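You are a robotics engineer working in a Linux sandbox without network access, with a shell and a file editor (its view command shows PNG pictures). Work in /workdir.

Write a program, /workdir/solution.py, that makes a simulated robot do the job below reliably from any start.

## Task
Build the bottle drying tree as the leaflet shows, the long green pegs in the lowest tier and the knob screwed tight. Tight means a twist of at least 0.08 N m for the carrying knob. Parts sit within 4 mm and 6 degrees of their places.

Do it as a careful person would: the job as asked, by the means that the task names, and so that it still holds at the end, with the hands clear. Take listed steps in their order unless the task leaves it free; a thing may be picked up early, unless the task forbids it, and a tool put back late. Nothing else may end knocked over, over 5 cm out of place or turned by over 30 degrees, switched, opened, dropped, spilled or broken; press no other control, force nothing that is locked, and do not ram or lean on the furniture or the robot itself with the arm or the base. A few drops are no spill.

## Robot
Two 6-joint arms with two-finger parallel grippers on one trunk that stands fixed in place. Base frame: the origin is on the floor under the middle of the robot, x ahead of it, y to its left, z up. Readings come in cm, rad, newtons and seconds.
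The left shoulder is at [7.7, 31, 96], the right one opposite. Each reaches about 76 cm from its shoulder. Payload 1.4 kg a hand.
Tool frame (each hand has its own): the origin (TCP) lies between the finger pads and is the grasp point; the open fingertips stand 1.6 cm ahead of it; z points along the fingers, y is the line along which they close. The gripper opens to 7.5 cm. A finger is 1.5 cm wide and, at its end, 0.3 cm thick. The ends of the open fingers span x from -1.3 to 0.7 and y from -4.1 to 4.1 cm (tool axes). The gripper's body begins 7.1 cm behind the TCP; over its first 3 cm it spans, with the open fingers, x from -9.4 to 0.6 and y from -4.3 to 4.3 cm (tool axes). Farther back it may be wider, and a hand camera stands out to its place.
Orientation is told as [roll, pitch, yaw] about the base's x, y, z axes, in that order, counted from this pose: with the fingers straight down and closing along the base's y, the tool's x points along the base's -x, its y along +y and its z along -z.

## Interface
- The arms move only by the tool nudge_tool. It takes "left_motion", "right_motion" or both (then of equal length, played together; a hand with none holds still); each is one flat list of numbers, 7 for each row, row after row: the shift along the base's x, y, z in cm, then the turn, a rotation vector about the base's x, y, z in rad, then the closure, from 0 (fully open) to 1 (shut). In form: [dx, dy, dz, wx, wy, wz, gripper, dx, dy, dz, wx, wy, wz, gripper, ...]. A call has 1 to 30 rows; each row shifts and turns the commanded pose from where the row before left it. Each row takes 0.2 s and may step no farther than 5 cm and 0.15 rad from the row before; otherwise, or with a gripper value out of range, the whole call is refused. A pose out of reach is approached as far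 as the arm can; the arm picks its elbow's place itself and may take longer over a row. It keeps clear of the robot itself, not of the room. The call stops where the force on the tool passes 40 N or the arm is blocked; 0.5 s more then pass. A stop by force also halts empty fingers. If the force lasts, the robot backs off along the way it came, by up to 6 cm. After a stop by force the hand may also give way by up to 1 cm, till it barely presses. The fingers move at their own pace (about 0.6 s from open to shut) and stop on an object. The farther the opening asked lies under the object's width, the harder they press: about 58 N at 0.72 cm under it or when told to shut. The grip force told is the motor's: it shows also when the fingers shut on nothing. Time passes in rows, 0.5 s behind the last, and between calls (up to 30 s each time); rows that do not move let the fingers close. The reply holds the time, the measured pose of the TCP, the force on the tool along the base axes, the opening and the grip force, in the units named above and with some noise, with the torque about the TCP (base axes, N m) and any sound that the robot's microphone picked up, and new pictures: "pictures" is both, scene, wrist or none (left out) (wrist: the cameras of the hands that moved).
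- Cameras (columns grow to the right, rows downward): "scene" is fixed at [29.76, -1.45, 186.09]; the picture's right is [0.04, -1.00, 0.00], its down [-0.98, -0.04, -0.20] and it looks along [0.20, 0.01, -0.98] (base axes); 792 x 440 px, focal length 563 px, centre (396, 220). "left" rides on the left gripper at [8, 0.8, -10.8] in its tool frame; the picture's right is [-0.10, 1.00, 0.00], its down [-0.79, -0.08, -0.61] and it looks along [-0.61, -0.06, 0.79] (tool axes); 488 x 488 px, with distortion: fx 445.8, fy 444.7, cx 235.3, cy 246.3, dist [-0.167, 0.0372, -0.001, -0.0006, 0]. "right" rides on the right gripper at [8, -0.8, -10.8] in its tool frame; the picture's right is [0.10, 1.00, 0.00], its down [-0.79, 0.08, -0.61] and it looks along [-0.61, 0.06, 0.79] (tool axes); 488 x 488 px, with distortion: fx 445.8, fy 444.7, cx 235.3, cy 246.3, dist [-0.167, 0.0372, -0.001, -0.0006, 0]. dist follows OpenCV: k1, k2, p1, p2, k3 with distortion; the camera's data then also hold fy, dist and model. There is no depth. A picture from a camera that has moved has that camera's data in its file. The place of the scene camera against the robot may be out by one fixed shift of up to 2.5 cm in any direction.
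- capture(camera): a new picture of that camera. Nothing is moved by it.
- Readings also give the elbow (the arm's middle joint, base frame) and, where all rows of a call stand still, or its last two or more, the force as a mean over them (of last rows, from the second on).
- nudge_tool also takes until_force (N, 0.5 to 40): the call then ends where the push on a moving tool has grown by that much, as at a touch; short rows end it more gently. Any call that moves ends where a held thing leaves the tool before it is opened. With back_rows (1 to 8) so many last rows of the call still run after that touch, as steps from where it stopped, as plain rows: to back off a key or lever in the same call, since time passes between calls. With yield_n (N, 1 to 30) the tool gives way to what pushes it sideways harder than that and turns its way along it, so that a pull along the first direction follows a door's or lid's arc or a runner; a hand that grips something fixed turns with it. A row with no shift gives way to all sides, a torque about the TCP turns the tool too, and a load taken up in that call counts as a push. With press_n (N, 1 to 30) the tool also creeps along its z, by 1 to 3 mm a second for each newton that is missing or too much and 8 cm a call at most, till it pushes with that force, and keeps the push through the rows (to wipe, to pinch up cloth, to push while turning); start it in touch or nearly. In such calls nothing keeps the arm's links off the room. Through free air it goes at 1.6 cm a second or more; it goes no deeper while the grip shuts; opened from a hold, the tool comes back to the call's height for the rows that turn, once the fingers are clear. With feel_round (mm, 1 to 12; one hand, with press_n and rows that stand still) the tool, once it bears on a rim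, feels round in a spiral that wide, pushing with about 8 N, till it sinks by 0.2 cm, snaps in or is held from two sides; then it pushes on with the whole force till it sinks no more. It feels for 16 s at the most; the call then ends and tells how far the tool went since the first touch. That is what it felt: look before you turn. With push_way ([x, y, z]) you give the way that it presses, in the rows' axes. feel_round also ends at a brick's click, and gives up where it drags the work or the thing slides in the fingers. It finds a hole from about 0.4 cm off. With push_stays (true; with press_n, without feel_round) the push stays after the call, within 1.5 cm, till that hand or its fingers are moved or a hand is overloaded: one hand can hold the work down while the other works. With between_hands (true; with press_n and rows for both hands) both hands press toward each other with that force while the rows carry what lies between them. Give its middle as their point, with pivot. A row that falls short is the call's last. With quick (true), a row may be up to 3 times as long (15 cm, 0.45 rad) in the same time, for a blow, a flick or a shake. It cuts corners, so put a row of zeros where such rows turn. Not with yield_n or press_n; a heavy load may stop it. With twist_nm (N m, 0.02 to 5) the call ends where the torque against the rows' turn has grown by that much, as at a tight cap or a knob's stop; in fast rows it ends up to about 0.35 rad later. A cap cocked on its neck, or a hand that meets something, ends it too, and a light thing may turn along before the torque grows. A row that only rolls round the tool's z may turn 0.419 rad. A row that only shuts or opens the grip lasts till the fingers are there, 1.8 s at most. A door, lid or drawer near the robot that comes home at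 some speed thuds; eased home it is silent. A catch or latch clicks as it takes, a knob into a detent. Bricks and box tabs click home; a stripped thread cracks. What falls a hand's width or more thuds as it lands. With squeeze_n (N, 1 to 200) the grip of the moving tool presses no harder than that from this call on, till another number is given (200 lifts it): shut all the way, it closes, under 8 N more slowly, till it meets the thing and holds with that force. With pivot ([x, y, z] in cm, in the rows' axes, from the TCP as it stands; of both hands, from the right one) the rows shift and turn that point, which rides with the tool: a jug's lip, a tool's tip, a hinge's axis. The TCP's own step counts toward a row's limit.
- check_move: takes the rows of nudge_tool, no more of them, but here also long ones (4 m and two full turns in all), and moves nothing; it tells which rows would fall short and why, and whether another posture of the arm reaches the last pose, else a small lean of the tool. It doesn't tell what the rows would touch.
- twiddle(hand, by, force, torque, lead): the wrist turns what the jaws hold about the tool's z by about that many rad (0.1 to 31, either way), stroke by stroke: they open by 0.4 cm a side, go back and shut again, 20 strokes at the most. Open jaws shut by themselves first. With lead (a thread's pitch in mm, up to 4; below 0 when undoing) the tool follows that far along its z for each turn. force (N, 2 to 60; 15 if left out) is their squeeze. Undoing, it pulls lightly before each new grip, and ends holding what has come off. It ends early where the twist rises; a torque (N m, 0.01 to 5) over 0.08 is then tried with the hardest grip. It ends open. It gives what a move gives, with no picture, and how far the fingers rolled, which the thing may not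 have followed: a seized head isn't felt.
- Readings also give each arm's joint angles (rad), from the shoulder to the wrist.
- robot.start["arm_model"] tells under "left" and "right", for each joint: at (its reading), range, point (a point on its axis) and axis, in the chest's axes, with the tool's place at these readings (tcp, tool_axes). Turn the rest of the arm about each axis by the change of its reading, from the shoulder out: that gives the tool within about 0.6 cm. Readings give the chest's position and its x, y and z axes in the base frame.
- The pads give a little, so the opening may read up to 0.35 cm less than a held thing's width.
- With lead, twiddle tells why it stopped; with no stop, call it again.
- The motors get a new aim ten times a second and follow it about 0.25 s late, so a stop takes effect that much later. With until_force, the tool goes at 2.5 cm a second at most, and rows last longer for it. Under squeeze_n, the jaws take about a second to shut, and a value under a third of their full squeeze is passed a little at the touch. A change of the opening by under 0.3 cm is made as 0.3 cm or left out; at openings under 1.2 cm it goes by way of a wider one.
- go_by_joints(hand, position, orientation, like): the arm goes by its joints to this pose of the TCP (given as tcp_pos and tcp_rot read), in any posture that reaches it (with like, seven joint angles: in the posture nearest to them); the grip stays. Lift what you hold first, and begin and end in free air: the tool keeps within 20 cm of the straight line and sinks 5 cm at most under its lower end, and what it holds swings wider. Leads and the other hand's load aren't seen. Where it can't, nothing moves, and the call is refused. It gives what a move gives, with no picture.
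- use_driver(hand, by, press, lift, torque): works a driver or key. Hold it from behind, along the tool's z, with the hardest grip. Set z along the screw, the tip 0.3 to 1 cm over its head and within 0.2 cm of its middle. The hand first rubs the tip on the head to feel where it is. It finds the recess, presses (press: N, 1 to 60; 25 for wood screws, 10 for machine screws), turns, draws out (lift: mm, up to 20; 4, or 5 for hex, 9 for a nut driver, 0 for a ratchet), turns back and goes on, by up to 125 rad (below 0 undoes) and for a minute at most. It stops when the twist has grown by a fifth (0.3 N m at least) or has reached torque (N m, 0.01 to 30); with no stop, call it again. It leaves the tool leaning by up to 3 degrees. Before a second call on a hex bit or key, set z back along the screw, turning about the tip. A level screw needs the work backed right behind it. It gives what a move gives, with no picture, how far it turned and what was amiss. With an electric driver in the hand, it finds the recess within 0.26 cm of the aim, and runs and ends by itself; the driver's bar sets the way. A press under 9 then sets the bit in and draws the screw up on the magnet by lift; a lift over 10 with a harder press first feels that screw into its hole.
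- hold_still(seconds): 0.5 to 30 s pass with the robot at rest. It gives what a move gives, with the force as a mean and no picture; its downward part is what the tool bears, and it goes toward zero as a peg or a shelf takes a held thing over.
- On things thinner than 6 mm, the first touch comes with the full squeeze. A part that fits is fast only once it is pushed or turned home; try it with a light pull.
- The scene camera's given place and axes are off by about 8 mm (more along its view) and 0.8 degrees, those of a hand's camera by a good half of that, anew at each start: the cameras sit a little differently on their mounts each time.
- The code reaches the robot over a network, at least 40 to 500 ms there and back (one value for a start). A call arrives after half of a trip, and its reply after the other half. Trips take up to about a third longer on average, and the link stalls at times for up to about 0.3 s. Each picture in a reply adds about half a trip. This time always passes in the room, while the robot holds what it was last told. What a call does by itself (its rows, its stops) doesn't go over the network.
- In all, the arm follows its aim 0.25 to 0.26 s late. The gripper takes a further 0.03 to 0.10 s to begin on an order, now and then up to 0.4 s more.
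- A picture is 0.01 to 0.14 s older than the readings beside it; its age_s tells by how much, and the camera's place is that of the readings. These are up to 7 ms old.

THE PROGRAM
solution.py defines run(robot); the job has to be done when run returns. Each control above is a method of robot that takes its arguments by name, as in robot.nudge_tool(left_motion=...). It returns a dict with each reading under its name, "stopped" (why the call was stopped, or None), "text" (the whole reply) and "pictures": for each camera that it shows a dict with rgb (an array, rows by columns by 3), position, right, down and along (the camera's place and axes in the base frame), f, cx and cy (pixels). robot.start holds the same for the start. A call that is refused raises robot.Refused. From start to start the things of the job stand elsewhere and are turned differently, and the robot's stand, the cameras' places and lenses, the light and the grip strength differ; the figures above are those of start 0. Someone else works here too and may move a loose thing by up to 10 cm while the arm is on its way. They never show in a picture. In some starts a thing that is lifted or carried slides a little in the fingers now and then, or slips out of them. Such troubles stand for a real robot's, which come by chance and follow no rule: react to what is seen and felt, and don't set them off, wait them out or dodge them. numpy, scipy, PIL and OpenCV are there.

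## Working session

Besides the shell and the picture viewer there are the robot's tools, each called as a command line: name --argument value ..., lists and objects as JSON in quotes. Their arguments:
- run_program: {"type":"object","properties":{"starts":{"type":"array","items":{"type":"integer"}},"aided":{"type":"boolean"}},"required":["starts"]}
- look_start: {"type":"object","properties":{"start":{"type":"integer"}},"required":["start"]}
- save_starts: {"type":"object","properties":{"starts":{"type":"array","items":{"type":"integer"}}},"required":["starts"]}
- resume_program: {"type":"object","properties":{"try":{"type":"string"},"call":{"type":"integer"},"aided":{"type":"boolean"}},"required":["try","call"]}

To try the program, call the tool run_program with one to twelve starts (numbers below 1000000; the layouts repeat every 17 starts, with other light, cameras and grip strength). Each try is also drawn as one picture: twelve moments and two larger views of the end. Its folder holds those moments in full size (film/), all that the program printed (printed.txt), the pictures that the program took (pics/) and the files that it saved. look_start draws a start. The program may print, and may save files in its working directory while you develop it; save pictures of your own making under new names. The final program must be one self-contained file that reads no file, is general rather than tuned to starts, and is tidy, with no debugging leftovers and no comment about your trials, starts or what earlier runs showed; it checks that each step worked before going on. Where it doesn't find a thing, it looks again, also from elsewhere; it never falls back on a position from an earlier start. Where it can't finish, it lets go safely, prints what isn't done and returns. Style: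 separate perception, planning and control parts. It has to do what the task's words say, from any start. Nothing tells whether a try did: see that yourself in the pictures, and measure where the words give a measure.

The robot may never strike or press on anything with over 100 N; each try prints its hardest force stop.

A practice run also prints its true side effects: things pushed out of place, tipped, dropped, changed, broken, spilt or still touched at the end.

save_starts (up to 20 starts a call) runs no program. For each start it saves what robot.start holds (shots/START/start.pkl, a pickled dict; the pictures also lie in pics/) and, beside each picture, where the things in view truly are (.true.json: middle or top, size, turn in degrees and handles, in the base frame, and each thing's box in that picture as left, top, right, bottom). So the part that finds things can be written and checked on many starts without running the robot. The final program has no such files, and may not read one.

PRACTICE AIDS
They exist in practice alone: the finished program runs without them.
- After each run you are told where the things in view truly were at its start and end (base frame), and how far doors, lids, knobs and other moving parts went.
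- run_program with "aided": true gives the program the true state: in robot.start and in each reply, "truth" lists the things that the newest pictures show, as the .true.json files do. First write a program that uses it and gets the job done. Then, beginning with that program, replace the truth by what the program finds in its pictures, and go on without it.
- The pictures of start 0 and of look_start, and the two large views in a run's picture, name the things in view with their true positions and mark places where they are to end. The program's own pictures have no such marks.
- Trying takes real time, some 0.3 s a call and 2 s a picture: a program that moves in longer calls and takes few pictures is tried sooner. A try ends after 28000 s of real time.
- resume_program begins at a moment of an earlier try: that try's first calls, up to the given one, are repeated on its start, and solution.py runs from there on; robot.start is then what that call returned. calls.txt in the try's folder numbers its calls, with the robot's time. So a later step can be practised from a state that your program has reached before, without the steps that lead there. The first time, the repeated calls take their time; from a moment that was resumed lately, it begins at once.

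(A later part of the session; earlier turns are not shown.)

```bash
cd /workdir && ls && wc -l src/*.py hooks.py && cat src/a_geometry.py src/b_parts.py
```

```text
__pycache__
build.py
cal.pkl
dev.py
dry
dry.py
ed.py
handviews.pkl
hooks.py
kin.py
layouts.pkl
mont.py
old
ov.py
pics
runs
shots
solution.py
src
start0
summ.py
t0.py
t1.py
t10.py
t11.py
t12.py
t13.py
t14.py
t15.py
t16.py
t17.py
t2.py
t20.py
t21.py
t22.py
t23.py
t24.py
t3.py
t30.py
t31.py
t32.py
t33.py
t34.py
t35.py
t4.py
t5.py
t6.py
t7.py
t8.py
t9.py
v
vis.py
x1.py
x2.py
x3.py
x4.py
   128 src/a_geometry.py
   228 src/b_parts.py
   109 src/c_arm.py
   264 src/d_world.py
   346 src/e_vision.py
    78 src/f_stock.py
   143 src/g_planning.py
   224 src/g_planning2.py
   159 src/h_control.py
   448 src/i_job.py
    81 hooks.py
  2208 total
import collections
import contextlib

import cv2
import numpy as np
from scipy.sparse.csgraph import dijkstra
from scipy.spatial.transform import Rotation

# =============================================================================
# Geometry (lengths in cm, angles in rad, poses as 4 x 4 matrices)
# =============================================================================

EX, EY, EZ = np.eye(3)
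QUARTER = np.pi / 2


def unit(v):
    v = np.asarray(v, float)
    return v / np.maximum(np.linalg.norm(v, axis=-1, keepdims=True), 1e-12)


def cross(a, b):
    a, b = np.asarray(a), np.asarray(b)
    return np.stack([a[..., 1] * b[..., 2] - a[..., 2] * b[..., 1],
                     a[..., 2] * b[..., 0] - a[..., 0] * b[..., 2],
                     a[..., 0] * b[..., 1] - a[..., 1] * b[..., 0]], -1)


def skew(v):
    return np.array([[0.0, -v[2], v[1]], [v[2], 0.0, -v[0]], [-v[1], v[0], 0.0]])


def rot(vector):
    """Rotation matrix of a rotation vector."""
    return cv2.Rodrigues(np.asarray(vector, float).reshape(3, 1))[0]


def rotvec(matrix):
    return Rotation.from_matrix(matrix).as_rotvec()


def pose(rotation=np.eye(3), place=(0.0, 0.0, 0.0)):
    out = np.eye(4)
    out[:3, :3], out[:3, 3] = rotation, place
    return out


def turns(axis, angles):
    """Rotation matrices about one of the base axes."""
    angles = np.asarray(angles, float)
    i, j = (axis + 1) % 3, (axis + 2) % 3
    out = np.zeros(angles.shape + (3, 3))
    out[..., axis, axis] = 1
    out[..., i, i] = out[..., j, j] = np.cos(angles)
    out[..., j, i], out[..., i, j] = np.sin(angles), -np.sin(angles)
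    return out


def poses(rotations, places):
    out = np.zeros(np.broadcast_shapes(np.shape(rotations)[:-2], np.shape(places)[:-1]) + (4, 4))
    out[..., :3, :3], out[..., :3, 3], out[..., 3, 3] = rotations, places, 1
    return out


def shift(*vector):
    return pose(place=np.ravel(vector))


def spin(vector):
    return pose(rot(vector))


def inv(frame):
    return pose(frame[:3, :3].T, -frame[:3, :3].T @ frame[:3, 3])


def carry(frame, points):
    return np.asarray(points, float) @ frame[:3, :3].T + frame[:3, 3]


def stepped(frame, step):
    """The frame shifted by step[:3] and turned about its origin by step[3:], in its parent's axes."""
    return pose(rot(step[3:]) @ frame[:3, :3], frame[:3, 3] + step[:3])


def gap(target, frame):
    """The step that takes frame to target."""
    return np.r_[target[:3, 3] - frame[:3, 3], rotvec(target[:3, :3] @ frame[:3, :3].T)]


def lever(arm):
    """Turns a step about one point into the same step about a point that lies `arm` from it."""
    out = np.eye(6)
    out[:3, 3:] = -skew(arm)
    return out


def both(rotation):
    """Turns the shift and the turn of a step alike."""
    return np.kron(np.eye(2), rotation)


def orthonormal(matrix):
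    u, _, vt = np.linalg.svd(matrix)
    return u @ vt


def aligning(a, b):
    """The least rotation that turns direction a into direction b."""
    axis = cross(a, b)
    return rot(unit(axis) * np.arctan2(np.linalg.norm(axis), np.dot(a, b)))


def wrap(angle, period=2 * np.pi):
    return (angle + period / 2) % period - period / 2


def heading(frame):
    return float(np.arctan2(frame[1, 0] - frame[0, 1], frame[0, 0] + frame[1, 1]))


def upright(x, y, z, yaw):
    return pose(rot(EZ * yaw), (x, y, z))


def spins(period, count):
    """Poses evenly turned about z."""
    return poses(turns(2, np.arange(count) * period / count), np.zeros(3))


# =============================================================================
# Shapes: solids for hiding and clearance, edges for the cameras
# =============================================================================

class Solids:
    """Boxes, and cylinders along their own z. A bore below zero marks a box."""

    def __init__(self, frames=(), halves=(), bores=()):
        self.frames = np.reshape(frames, (-1, 4, 4))
        self.halves = np.reshape(halves, (-1, 3))
        self.bores = np.reshape(bores, -1)

    def __add__(self, other):
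        return Solids(np.r_[self.frames, other.frames], np.r_[self.halves, other.halves], np.r_[self.bores, other.bores])

    def moved(self, frame):
        return Solids(frame @ self.frames, self.halves, self.bores)

    def grown(self, margin):
        return Solids(self.frames, self.halves + margin, self.bores)

    def clearance(self, centres, radii, enough=4.0):
        """The gap between each ball and the nearest solid, counted up to `enough`."""
        points = centres.reshape(-1, 3)
        radii = np.broadcast_to(radii, centres.shape[:-1]).ravel()
        gaps = np.full(len(points), float(enough))
        lows, highs = (points - (radii + enough)[:, None]).T.copy(), (points + (radii + enough)[:, None]).T.copy()
        for frame, half, bore in zip(self.frames, self.halves, self.bores):
            span = np.abs(frame[:3, :3]) @ half
            near = np.flatnonzero(lows[2] < frame[2, 3] + span[2])
            for k in range(3):
                near = near[(lows[k, near] < frame[k, 3] + span[k]) & (highs[k, near] > frame[k, 3] - span[k])]
            local = (points[near] - frame[:3, 3]) @ frame[:3, :3]
            over = np.abs(local) - half
            if bore >= 0:
                radial = np.hypot(local[:, 0], local[:, 1])
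                over = np.c_[np.maximum(radial - half[0], bore - radial if bore else -np.inf), over[:, 2]]
            distance = np.linalg.norm(np.maximum(over, 0), axis=1) + np.minimum(over.max(1), 0)
            gaps[near] = np.minimum(gaps[near], distance - radii[near])
        return gaps.reshape(centres.shape[:-1])

    def hide(self, points, eye, slack=0.04):
        """For each point, whether a solid lies between it and the eye."""
        axes, origins = self.frames[:, :3, :3], self.frames[:, None, :3, 3]
        start = (points - origins) @ axes
        ray = (eye - points) @ axes
        ray = np.where(np.abs(ray) < 1e-9, 1e-9, ray)
        half = self.halves[:, None] - slack
        near, far = (-half - start) / ray, (half - start) / ray
        enter = np.maximum(np.minimum(near, far).max(2), 0)
        leave = np.minimum(np.maximum(near, far).min(2), 1)
        a, b, c = ((u[..., :2] * v[..., :2]).sum(2) for u, v in ((ray, ray), (start, ray), (start, start)))
        root = np.sqrt(np.maximum(b * b - a * (c - half[..., 0] ** 2), 0))
        bore = self.bores[:, None]
        enter = np.where(bore >= 0, np.maximum(enter, (-b - root) / a), enter)
        leave = np.where(bore >= 0, np.minimum(leave, (-b + root) / a), leave)
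        widest = np.maximum(*(a * t * t + 2 * b * t + c for t in (enter, leave)))
        return ((enter < leave) & ((bore <= 0) | (widest > (bore + slack) ** 2))).any(0)


def block(middle, half, rotation=np.eye(3)):
    return Solids(pose(rotation, middle), half, -1.0)


def rod(a, b, radius, bore=0.0):
    a, b = np.array(a, float), np.array(b, float)
    axis = unit(b - a)
    return Solids(pose(aligning(EZ, axis * (1 if axis[2] >= 0 else -1)), (a + b) / 2),
                  (radius, radius, np.linalg.norm(b - a) / 2), bore)


class Shape:
    """A part in its own frame, standing on z = 0."""

    def __init__(self, colour, girth, spacing=0.35):
        self.colour, self.girth, self.spacing = colour, girth, spacing
        self.solids = Solids()
        self.points, self.tangents, self.core = np.zeros((3, 0, 3))
        self.flanks = []

    def _edge(self, points, tangents):
        self.points = np.r_[self.points, points]
        self.tangents = np.r_[self.tangents, np.broadcast_to(tangents, points.shape)]

    def _along(self, a, b):
        count = max(2, round(np.linalg.norm(b - a) / self.spacing))
        return a + ((np.arange(count) + 0.5) / count)[:, None] * (b - a)

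    def bar(self, a, b):
        self._edge(self._along(a, b), unit(b - a))

    def ring(self, centre, radius, axis=EZ):
        count = int(np.clip(2 * np.pi * radius / self.spacing, 14, 110))
        angles = np.arange(count) * 2 * np.pi / count
        spokes = np.c_[np.cos(angles), np.sin(angles), np.zeros(count)] @ aligning(EZ, axis).T
        self._edge(centre + radius * spokes, cross(axis, spokes))

    def flank(self, a, b, radius):
        self.flanks.append((a, b, radius))
        self.core = np.r_[self.core, self._along(a, b)[1::2]]

    def square(self, frame, half_x, half_y, low, high=None):
        """The edges of a rectangle at one height, or of the block between two heights."""
        corners = np.array([[1, 1], [-1, 1], [-1, -1], [1, -1]]) * [half_x, half_y]
        for here, there in zip(corners, np.roll(corners, 1, 0)):
            for z in (low,) if high is None else (low, high):
                self.bar(*carry(frame, [[*here, z], [*there, z]]))
            if high is not None:
                self.bar(*carry(frame, [[*here, low], [*here, high]]))

    def outline(self, eye):
        """Points on the edges, and the edges' directions, as seen from the eye."""
        points, tangents = [self.points], [self.tangents]
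        for a, b, radius in self.flanks:
            axis = unit(b - a)
            toward = eye - a - axis * np.dot(eye - a, axis)
            lean = radius / max(np.linalg.norm(toward), radius)
            for sign in (1, -1):
                out = radius * (lean * unit(toward) + sign * np.sqrt(1 - lean * lean) * cross(axis, unit(toward)))
                points.append(self._along(a, b) + out)
                tangents.append(np.broadcast_to(axis, points[-1].shape))
        return np.vstack(points), np.vstack(tangents)


# =============================================================================
# The parts of the kit
# =============================================================================

DISH_RADIUS, DISH_RIM, DISH_FLOOR, DISH_BOSS = 12.2, 2.83, 0.72, 3.5
COLUMN_RADIUS, COLUMN_HEIGHT = 1.9, 7.5
PLUG_HALF, PLUG_HEIGHT, PLUG_CHAMFER = 1.0, 2.0, 0.24
STUD_RADIUS, STUD_HEIGHT = 0.54, 1.4
SOCKET_TILT, SOCKET_MOUTH, SOCKET_DEPTH = np.radians(40), (4.29, 0.0, 3.59), 2.4
SOCKET_OUTER, SOCKET_INNER = 0.95, 0.615
PEG_RADIUS, PEG_LENGTHS = 0.6, {"green": 13.0, "white": 9.5}
RACK_HALF, RACK_HEIGHT, RACK_FLOOR = (7.0, 4.6), 3.2, 0.8
KNOB_RADIUS, KNOB_HEIGHT, KNOB_CHAMFER, KNOB_STEM, KNOB_STEM_RADIUS = 2.17, 3.4, 0.3, 1.6, 1.2

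MOUTHS = [spin(EZ * k * QUARTER) @ pose(rot(EY * SOCKET_TILT), SOCKET_MOUTH) for k in range(4)]


def add_plug(shape, frame):
    shoulder, top = PLUG_HEIGHT - PLUG_CHAMFER, PLUG_HALF - PLUG_CHAMFER
    shape.solids += block(EZ * shoulder / 2, (PLUG_HALF, PLUG_HALF, shoulder / 2)).moved(frame)
    shape.solids += block(EZ * PLUG_HEIGHT / 2, (top, top, PLUG_HEIGHT / 2)).moved(frame)
    shape.square(frame, PLUG_HALF, PLUG_HALF, 0.0, shoulder)
    shape.square(frame, top, top, PLUG_HEIGHT)
    return shape


def add_stud(shape, frame):
    foot, top = carry(frame, [0 * EZ, STUD_HEIGHT * EZ])
    shape.solids += rod(foot, top, STUD_RADIUS)
    shape.flank(foot, top, STUD_RADIUS)
    shape.ring(top, STUD_RADIUS)
    shape.ring(foot, STUD_RADIUS)
    return shape


def dish_shape():
    shape = Shape("red", 2 * DISH_RADIUS)
    shape.solids += rod(0 * EZ, DISH_FLOOR * EZ, 11.65) + rod(DISH_FLOOR * EZ, 1.8 * EZ, 11.75, 11.4)
    shape.solids += rod(1.8 * EZ, DISH_RIM * EZ, 12.05, 11.8) + rod(0 * EZ, DISH_BOSS * EZ, 2.065)
    for height, radius in ((DISH_RIM, DISH_RADIUS), (DISH_RIM, 11.84), (DISH_FLOOR, 11.256), (0.0, 11.65),
                           (DISH_FLOOR, 3.4), (1.8, 2.065), (DISH_BOSS, 2.065)):
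        shape.ring(height * EZ, radius)
    shape.flank(1.8 * EZ, DISH_BOSS * EZ, 2.065)
    shape.core = turns(2, np.arange(24) * np.pi / 12) @ [11.0, 0.0, 2.0]
    return shape


def tier_shape():
    shape = Shape("red", 8.0)
    shape.solids += rod(0 * EZ, COLUMN_HEIGHT * EZ, COLUMN_RADIUS)
    shape.flank(0 * EZ, COLUMN_HEIGHT * EZ, COLUMN_RADIUS)
    for height in (0.0, COLUMN_HEIGHT):
        shape.ring(height * EZ, COLUMN_RADIUS)
    for mouth in MOUTHS:
        end, axis = mouth[:3, 3], mouth[:3, 2]
        shape.solids += rod(end - 3.7 * axis, end, SOCKET_OUTER)
        shape.flank(end - 3.4 * axis, end - 0.1 * axis, SOCKET_OUTER)
        shape.ring(end, SOCKET_OUTER, axis)
        shape.ring(end, SOCKET_INNER, axis)
    return shape


def peg_shape(colour):
    shape, length = Shape(colour, 2 * PEG_RADIUS, 0.25), PEG_LENGTHS[colour]
    shape.solids += rod(0.1 * EZ, (length - 0.1) * EZ, PEG_RADIUS)
    shape.flank(0.15 * EZ, (length - 0.15) * EZ, PEG_RADIUS)
    for height in (0.07, length - 0.07):
        shape.ring(height * EZ, PEG_RADIUS - 0.03)
    return shape


def rack_shape():
    shape = Shape("wood", 2 * RACK_HALF[1])
    shape.solids += block(EZ * RACK_HEIGHT / 2, (*RACK_HALF, RACK_HEIGHT / 2))
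    shape.square(np.eye(4), *RACK_HALF, 0.0, RACK_HEIGHT)
    shape.core = np.array([(x, y, RACK_HEIGHT) for x in (-6.3, -2.3, 2.3, 6.3) for y in (-4.0, 0.0, 4.0)])
    return shape


def knob_shape():
    shape = Shape("black", 2 * KNOB_RADIUS, 0.25)
    low, high, face = KNOB_STEM + KNOB_CHAMFER, KNOB_HEIGHT - KNOB_CHAMFER, KNOB_RADIUS - KNOB_CHAMFER - 0.03
    shape.solids += rod(0 * EZ, KNOB_STEM * EZ, KNOB_STEM_RADIUS) + rod(low * EZ, high * EZ, KNOB_RADIUS)
    shape.solids += rod(KNOB_STEM * EZ, KNOB_HEIGHT * EZ, face)
    shape.flank(0 * EZ, KNOB_STEM * EZ, KNOB_STEM_RADIUS)
    shape.flank(low * EZ, high * EZ, KNOB_RADIUS)
    for height, radius in ((0.0, KNOB_STEM_RADIUS), (KNOB_STEM, face), (low, KNOB_RADIUS), (high, KNOB_RADIUS),
                           (KNOB_HEIGHT, face)):
        shape.ring(height * EZ, radius)
    return shape


DISH_SEAT = shift(EZ * DISH_BOSS)
TIER_SEAT = upright(0.0, 0.0, COLUMN_HEIGHT, np.pi / 4)
PEG_SEATS = [mouth @ shift(-EZ * SOCKET_DEPTH) for mouth in MOUTHS]
RACK_SEATS = [shift(x, y, RACK_FLOOR) for x in (-4.6, 0.0, 4.6) for y in (-2.4, 2.4)]
SHAPES = {"bare dish": dish_shape(), "dish": add_plug(dish_shape(), DISH_SEAT),
          "bare tier": tier_shape(), "tier": add_plug(tier_shape(), TIER_SEAT),
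          "top tier": add_stud(tier_shape(), TIER_SEAT),
          "plug": add_plug(Shape("red", 2.0, 0.2), np.eye(4)), "stud": add_stud(Shape("red", 1.0, 0.2), np.eye(4)),
          "peg": peg_shape("green"), "green": peg_shape("green"), "white": peg_shape("white"),
          "rack": rack_shape(), "knob": knob_shape()}
```

```bash
cd /workdir && cat src/c_arm.py src/d_world.py
```

```text
# =============================================================================
# The arm's kinematics
# =============================================================================

SIDES = ("left", "right")
REAL_JOINTS = [0, 1, 3, 4, 5, 6]
FINGERS_DOWN = np.diag([-1.0, 1.0, -1.0])
SHOULDER_OUT, UPPER_ARM, FOREARM, WRIST_DROP = 2.0, 26.4, np.array([24.5, 0.0, 6.0]), 7.4
TCP_FROM_WRIST = np.array([4.4, 0.0, 16.63])
FULL_OPENING = 7.5


class Chain:
    """One arm as its maker describes it. All methods also take stacks of postures."""

    def __init__(self, start, side):
        model = start["arm_model"][side]
        first, second = np.array(model["point"][:2])
        self.root = np.array(start["chest position"]) + [first[0], first[1], second[2]]
        self.sense = np.sign(model["axis"][0][2])
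        self.low, self.high = np.array(model["range"])[REAL_JOINTS].T

    def links(self, q):
        """The frames of the six links; the last is the tool's."""
        q = np.moveaxis(np.asarray(q, float), -1, 0)
        turret = turns(2, self.sense * q[0])
        upper = turret @ turns(1, q[1])
        fore = turret @ turns(1, q[1] + q[2] - QUARTER)
        bracket = turret @ turns(1, q[1] + q[2] + q[3] - np.pi)
        swivel = bracket @ turns(0, -self.sense * (q[4] - QUARTER))
        tool = swivel @ turns(2, -self.sense * q[5]) @ FINGERS_DOWN
        shoulder = self.root + turret[..., 0] * SHOULDER_OUT
        elbow = shoulder + upper[..., 2] * UPPER_ARM
        knuckle = elbow + fore @ FOREARM
        wrist = knuckle - bracket[..., 2] * WRIST_DROP
        return [poses(turret, self.root), poses(upper, shoulder), poses(fore, elbow), poses(bracket, knuckle),
                poses(swivel, wrist), poses(tool, wrist + tool @ TCP_FROM_WRIST)]

    def tool(self, q):
        return self.links(q)[5]

    def axes(self, q):
        """Points on the joints' axes, their directions, and the link frames, for one posture."""
        links = self.links(q)
        points = np.array([links[k][:3, 3] for k in (0, 1, 2, 3, 4, 4)])
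        across = links[0][:3, 1]
        return points, np.array([self.sense * EZ, across, across, across, -self.sense * links[3][:3, 0],
                                 self.sense * links[5][:3, 2]]), links

    def jacobian(self, q):
        points, axes, links = self.axes(q)
        return np.vstack([cross(axes, links[5][:3, 3] - points).T, axes.T])

    def gravity(self, q):
        """The torque in N m that the arm's weight puts on each joint."""
        points, axes, links = self.axes(q)
        centres = np.array([points[0], points[1:3].mean(0), points[2:4].mean(0), points[3:5].mean(0), points[4],
                            carry(links[5], (-4.0, 0.0, -9.0))])
        weights = np.array([0.0, 1.3, 0.9, 0.45, 0.35, 0.75])[:, None] * [0.0, 0.0, -0.0981]
        return np.array([cross(centres[k:] - points[k], weights[k:]).sum(0) @ axes[k] for k in range(6)])

    def solve(self, tool):
        """The posture for a tool pose; one that is out of reach comes out with a straight elbow."""
        wrist = tool[..., :3, 3] - tool[..., :3, :3] @ TCP_FROM_WRIST - self.root
        azimuth = np.arctan2(wrist[..., 1], wrist[..., 0])
        m = turns(2, -azimuth) @ tool[..., :3, :3] @ FINGERS_DOWN
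        pitch = np.arctan2(m[..., 0, 2], m[..., 2, 2])
        lean, roll = -np.arcsin(np.clip(m[..., 1, 2], -1, 1)), np.arctan2(m[..., 1, 0], m[..., 1, 1])
        out = np.hypot(wrist[..., 0], wrist[..., 1]) - SHOULDER_OUT + WRIST_DROP * np.sin(pitch)
        up = wrist[..., 2] + WRIST_DROP * np.cos(pitch)
        length = np.linalg.norm(FOREARM)
        bend = np.arccos(np.clip((out ** 2 + up ** 2 - UPPER_ARM ** 2 - length ** 2) / (2 * UPPER_ARM * length), -1, 1))
        shoulder = np.arctan2(out, up) - np.arctan2(length * np.sin(bend), UPPER_ARM + length * np.cos(bend))
        elbow = bend + np.arctan2(FOREARM[2], FOREARM[0])
        return np.stack([self.sense * azimuth, shoulder, elbow, wrap(pitch + np.pi - shoulder - elbow),
                         QUARTER - self.sense * lean, -self.sense * roll], -1)


def finger_balls():
    """Balls (x, y, z, radius) that fill the finger on the tool's +y side, its pad lying in y = 0."""
    balls = []
    for z, back, thickness in ((1.4, -0.9, 0.4), (0.5, -1.7, 0.55), (-0.5, -2.8, 0.8), (-1.6, -4.0, 1.25),
                               (-2.8, -5.4, 1.8), (-4.2, -7.6, 2.4), (-5.6, -9.4, 2.7)):
        radius = thickness / 2
        count = int(np.ceil((0.6 - back - thickness) / max(0.9, 1.2 * radius))) + 1
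        balls += [(x, radius, z, radius) for x in np.linspace(0.6 - radius, back + radius, count)]
    return np.array(balls)


def ball_row(a, b, radius, count):
    return np.c_[np.linspace(a, b, count), np.full(count, radius)]


FINGER_BALLS = finger_balls()
PALM_BALLS = np.vstack([ball_row((x, -2.9, -7.2), (x, 2.9, -7.2), 1.7, 4) for x in (-8.0, -5.6, -3.2, -0.8)]
                       + [ball_row((-4.4, 0, -10.5), (-4.4, 0, -18.0), 3.1, 4),
                          ball_row((-1.0, 0, -12.3), (6.8, 0, -12.3), 0.9, 7)])
LINK_BALLS = {1: ball_row((0, 0, 8.0), (0, 0, UPPER_ARM), 4.2, 5),
              2: np.r_[ball_row((3.0, 0, 5.0), FOREARM, 3.8, 6)],
              3: ball_row((4.5, 0, -WRIST_DROP), (8.0, 0, -WRIST_DROP), 3.4, 2)}
FINGER_SOLIDS = (block((-0.35, 0.25, 0.6), (1.1, 0.35, 1.1)) + block((-1.1, 0.55, -1.0), (1.8, 0.65, 1.0))
                 + block((-2.4, 1.0, -3.0), (3.1, 1.1, 1.1)) + block((-4.4, 1.35, -5.4), (5.1, 1.45, 1.4)))
PALM_SOLIDS = (block((-4.4, 0, -7.2), (5.1, 4.4, 1.7)) + rod((-4.4, 0, -8.5), (-4.4, 0, -20.0), 3.1)
               + block((3.0, 0, -12.6), (4.6, 0.9, 0.6)))
LINK_SOLIDS = {1: rod((0, 0, -4.0), (0, 0, UPPER_ARM + 4), 4.2), 2: rod((0, 0, 5.0), FOREARM + 3.5 * EX, 3.8),
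               3: rod((3.0, 0, -WRIST_DROP), (10.0, 0, -WRIST_DROP), 3.4)}
MIRROR = spin(EX * np.pi) @ np.diag([1.0, 1.0, -1.0, 1.0])


# =============================================================================
# Perception 1: what is known of the world, kept by a Kalman filter
# =============================================================================

TABLE_HEIGHT, UNKNOWN_FROM = 74.0, 70.0


def spread_of(across, height, tilt, yaw):
    """The variances of a pose in its parent's axes."""
    return np.diag(np.square([across, across, height, tilt, tilt, yaw]))


class Body:
    """A rigid thing whose pose is known, up to some error, relative to its parent."""

    def __init__(self, world, kind, parent, local, spread):
        self.world, self.kind = world, kind
        self.slot = world.enrol(self, 6)
        self.attach(parent, local, spread)

    @property
    def shape(self):
        return SHAPES[self.kind]

    def attach(self, parent, local, spread):
        self.parent, self.local, self.seat = parent, local, None
        cov = self.world.cov
        cov[self.slot], cov[:, self.slot] = 0.0, 0.0
        cov[self.slot, self.slot] = spread

    def settle(self, parent, seat, spread, height=0.0):
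        """Takes the body to sit in a seat of its parent, with variances given in the seat's axes."""
        axes = both(seat[:3, :3])
        self.attach(parent, seat @ shift(EZ * height), axes @ spread @ axes.T)
        self.seat = seat

    def misfit(self):
        """How far the body lies from its seat: shift and turn, in the seat's axes."""
        return gap(inv(self.seat) @ self.local, np.eye(4))

    def lose(self):
        """Gives up where the body is; its last pose stays as a hint."""
        self.attach(None, self.pose(), 0.0)

    @property
    def placed(self):
        return self is self.world.table or isinstance(self.parent, Arm) or (self.parent is not None and self.parent.placed)

    @contextlib.contextmanager
    def supposed(self, local):
        """Lets the body stand elsewhere for a while, to try how that would be."""
        true, self.local = self.local, local
        try:
            yield
        finally:
            self.local = true

    def loosen(self, spread, pivot=(0.0, 0.0, 0.0)):
        """Allows for an unseen move about a point of the body."""
        arm = lever(-self.local[:3, :3] @ pivot)
        self.world.cov[self.slot, self.slot] += arm @ spread @ arm.T

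    def correct(self, step):
        self.local = stepped(self.local, step)

    def pose(self):
        return self.local if self.parent is None else self.parent.pose() @ self.local

    def sensitivity(self):
        """How the pose in the base frame follows from the errors that the filter keeps."""
        out, axes = np.zeros((6, len(self.world.cov))), np.eye(3)
        if self.parent is not None:
            axes = self.parent.pose()[:3, :3]
            out = lever(axes @ self.local[:3, 3]) @ self.parent.sensitivity()
        out[:, self.slot] = both(axes)
        return out

    def rests_on(self, other):
        return self is other or (isinstance(self.parent, Body) and self.parent.rests_on(other))

    def solids(self):
        return self.shape.solids.moved(self.pose())


class Arm:
    """An arm as it truly is: its readings, and the errors that set the links off from them."""

    OFFSET, DRIFT, LASH, FLEX, BASE = slice(0, 6), slice(6, 12), slice(12, 18), slice(18, 21), slice(21, 27)
    DRIFT_SIZE = np.array([1.5, 2.0, 2.5, 3.0, 3.0, 3.0]) * 1e-3
    DRIFT_RANGE = 0.8

    def __init__(self, world, start, side):
        self.world, self.side, self.chain = world, side, Chain(start, side)
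        self.slot = world.enrol(self, 27)
        self.errors = np.zeros(27)
        self.errors[self.FLEX] = [0.001, 0.0015, 0.003]
        sigmas = np.r_[0.02, 0.02, 0.02, 0.07, 0.03, 0.04, self.DRIFT_SIZE, np.full(6, 1e-3), 1e-3, 1.5e-3, 2e-3,
                       2.0, 2.0, 2.0, 0.005, 0.005, 0.002]
        world.cov[self.slot, self.slot] = np.diag(sigmas ** 2)
        self.reading, self.drive, self.opening = None, np.zeros(6), FULL_OPENING
        self.take(start)
        self.mount = inv(self.chain.tool(self.reading)) @ camera_pose(start["pictures"][side])
        self.camera = Body(world, "camera", self, self.mount, spread_of(0.4, 0.5, 0.008, 0.008))
        world.fuse(self.sensitivity(), np.diag([1.5 ** -2] * 3 + [0.0] * 3), np.zeros(6))

    def take(self, reply):
        """Takes in new readings; the finely told place of the tool sharpens the rounded joint angles."""
        q = np.array(reply[self.side + "_joint angles"], float)[REAL_JOINTS]
        told = pose(Rotation.from_euler("xyz", reply[self.side + "_tcp_rot"]).as_matrix() @ FINGERS_DOWN,
                    reply[self.side + "_tcp_pos"])
        weights = np.array([0.04] * 3 + [0.7] * 3)
        rows = weights[:, None] * self.chain.jacobian(q)
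        q += np.linalg.solve(rows.T @ rows + np.eye(6), rows.T @ (weights * gap(told, self.chain.tool(q))))
        self.opening = reply[self.side + "_grip_width"]
        self._moved_to(q)

    def take_camera(self, picture):
        """Takes in the readings that the place of the hand's camera stands for."""
        self._moved_to(self.chain.solve(camera_pose(picture) @ inv(self.mount)))

    def _moved_to(self, q):
        if self.reading is not None and np.linalg.norm(q - self.reading) > 0.003:
            self._fade(np.exp(-np.linalg.norm(q - self.reading) / self.DRIFT_RANGE))
        self.reading, self.terms = q, self.error_terms(q, self.drive)

    def _fade(self, kept):
        index = np.arange(self.slot.start, self.slot.stop)[self.DRIFT]
        cov = self.world.cov
        self.errors[self.DRIFT] *= kept
        cov[index] *= kept
        cov[:, index] *= kept
        cov[index, index] += (1 - kept ** 2) * self.DRIFT_SIZE ** 2

    def error_terms(self, q, drive):
        return np.c_[np.eye(6), np.eye(6), np.diag(drive), np.diag(self.chain.gravity(q))[:, 1:4]]

    def correct(self, step):
        self.errors += step

    def base(self):
        return stepped(shift(self.chain.root), self.errors[self.BASE]) @ shift(-self.chain.root)

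    def posture(self):
        return self.reading + self.terms @ self.errors[:21]

    def reading_for(self, posture, drive):
        return posture - self.error_terms(posture, drive) @ self.errors[:21]

    def solve(self, tool):
        return self.chain.solve(inv(self.base()) @ tool)

    def tool(self, posture):
        return self.base() @ self.chain.tool(posture)

    def pose(self):
        return self.tool(self.posture())

    def jacobian(self, posture):
        return both(self.base()[:3, :3]) @ self.chain.jacobian(posture)

    def sensitivity(self):
        out = np.zeros((6, len(self.world.cov)))
        out[:, self.slot] = np.c_[self.jacobian(self.posture()) @ self.terms,
                                  lever(self.pose()[:3, 3] - self.chain.root)]
        return out

    def hand_solids(self, opening):
        finger = FINGER_SOLIDS.moved(shift(EY * opening / 2))
        return finger + finger.moved(MIRROR) + PALM_SOLIDS

    def solids(self, with_camera=True):
        links = self.base() @ np.array(self.chain.links(self.posture()))
        solids = self.hand_solids(self.opening).moved(links[5])
        for link, shape in LINK_SOLIDS.items():
            solids += shape.moved(links[link])
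        return solids + block(-1.5 * EZ, (1.4, 1.4, 1.4)).moved(self.camera.pose()) if with_camera else solids


def camera_pose(picture):
    return pose(orthonormal(np.c_[picture["right"], picture["down"], picture["along"]]), picture["position"])


class World:
    """The arms, the cameras and the parts, with one covariance for all their errors."""

    def __init__(self, start):
        self.members, self.cov, self.kit = [], np.zeros((0, 0)), []
        self.arms = {side: Arm(self, start, side) for side in SIDES}
        self.scene_camera = Body(self, "camera", None, camera_pose(start["pictures"]["scene"]),
                                 spread_of(1.5, 1.8, 0.012, 0.012))
        self.table = Body(self, "table", None, shift(EZ * TABLE_HEIGHT), spread_of(0.0, 0.7, 0.0005, 0.0))
        self.dish = self.add("bare dish")
        for kind in ("rack", "rack", "bare tier", "bare tier", "bare tier", "knob"):
            part = self.add(kind)
            for hole in RACK_SEATS if kind == "rack" else ():
                self.add("peg").settle(part, hole, spread_of(0.04, 0.02, 0.01, 0.0))

    def enrol(self, member, size):
        self.members.append(member)
        self.cov = np.pad(self.cov, (0, size))
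        return slice(len(self.cov) - size, len(self.cov))

    def add(self, kind):
        self.kit.append(Body(self, kind, None, np.eye(4), 0.0))
        return self.kit[-1]

    @property
    def parts(self):
        """The parts whose places are known."""
        return [part for part in self.kit if part.placed]

    def lost(self):
        return [part for part in self.kit if part.parent is None]

    def of_kind(self, *kinds):
        return [part for part in self.parts if part.kind in kinds]

    def on(self, holder):
        return [part for part in self.kit if part.parent is holder]

    def seated_on(self, holder):
        return [part for part in self.on(holder) if part.seat is not None]

    def tree(self, holder=None):
        """The dish and what is seated on it, each part after its holder."""
        holder = holder or self.dish
        return [holder] + [each for part in self.seated_on(holder) for each in self.tree(part)]

    def under(self, part):
        """What a part rests on, from the table up."""
        return self.under(part.parent) + [part.parent] if part.parent in self.kit else []

    def held_by(self, arm):
        return next(iter(self.on(arm)), None)

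    def furniture(self):
        """The table, the robot's trunk, and the room that other things may take: beyond the kit, or where it isn't known."""
        beyond = max([part.local[0, 3] for part in self.on(self.table)], default=UNKNOWN_FROM) + 8.0
        solids = block((70.0, 0.0, -2.0), (45.0, 110.0, 2.0)) + block((-8.0, 0.0, 0.0), (20.0, 24.0, 19.0))
        solids += block((max(beyond, UNKNOWN_FROM) + 20.0, 0.0, 0.0), (20.0, 110.0, 28.0))
        if any(part.kind in ("bare tier", "peg") for part in self.kit):
            solids += block((68.0, 0.0, 7.0), (36.0, 60.0, 7.0))
        return solids.moved(self.table.pose())

    def solids(self, without=()):
        return sum((part.solids() for part in self.parts if part not in without), Solids())

    def relation(self, frame, body):
        """The body's pose in another's frame, how it follows from the filter's errors, and its variances."""
        here, there = frame.pose(), body.pose()
        rows = both(here[:3, :3].T) @ (body.sensitivity() - lever(there[:3, 3] - here[:3, 3]) @ frame.sensitivity())
        return inv(here) @ there, rows, rows @ self.cov @ rows.T

    def fuse(self, rows, information, pull):
        """Takes in a measurement of rows @ errors, given as its information and information times value."""
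        shared = self.cov @ rows.T
        gain = shared @ np.linalg.inv(np.eye(len(rows)) + information @ rows @ shared)
        step = gain @ pull
        self.cov -= gain @ information @ shared.T
        self.cov = (self.cov + self.cov.T) / 2
        for member in self.members:
            member.correct(step[member.slot])
```

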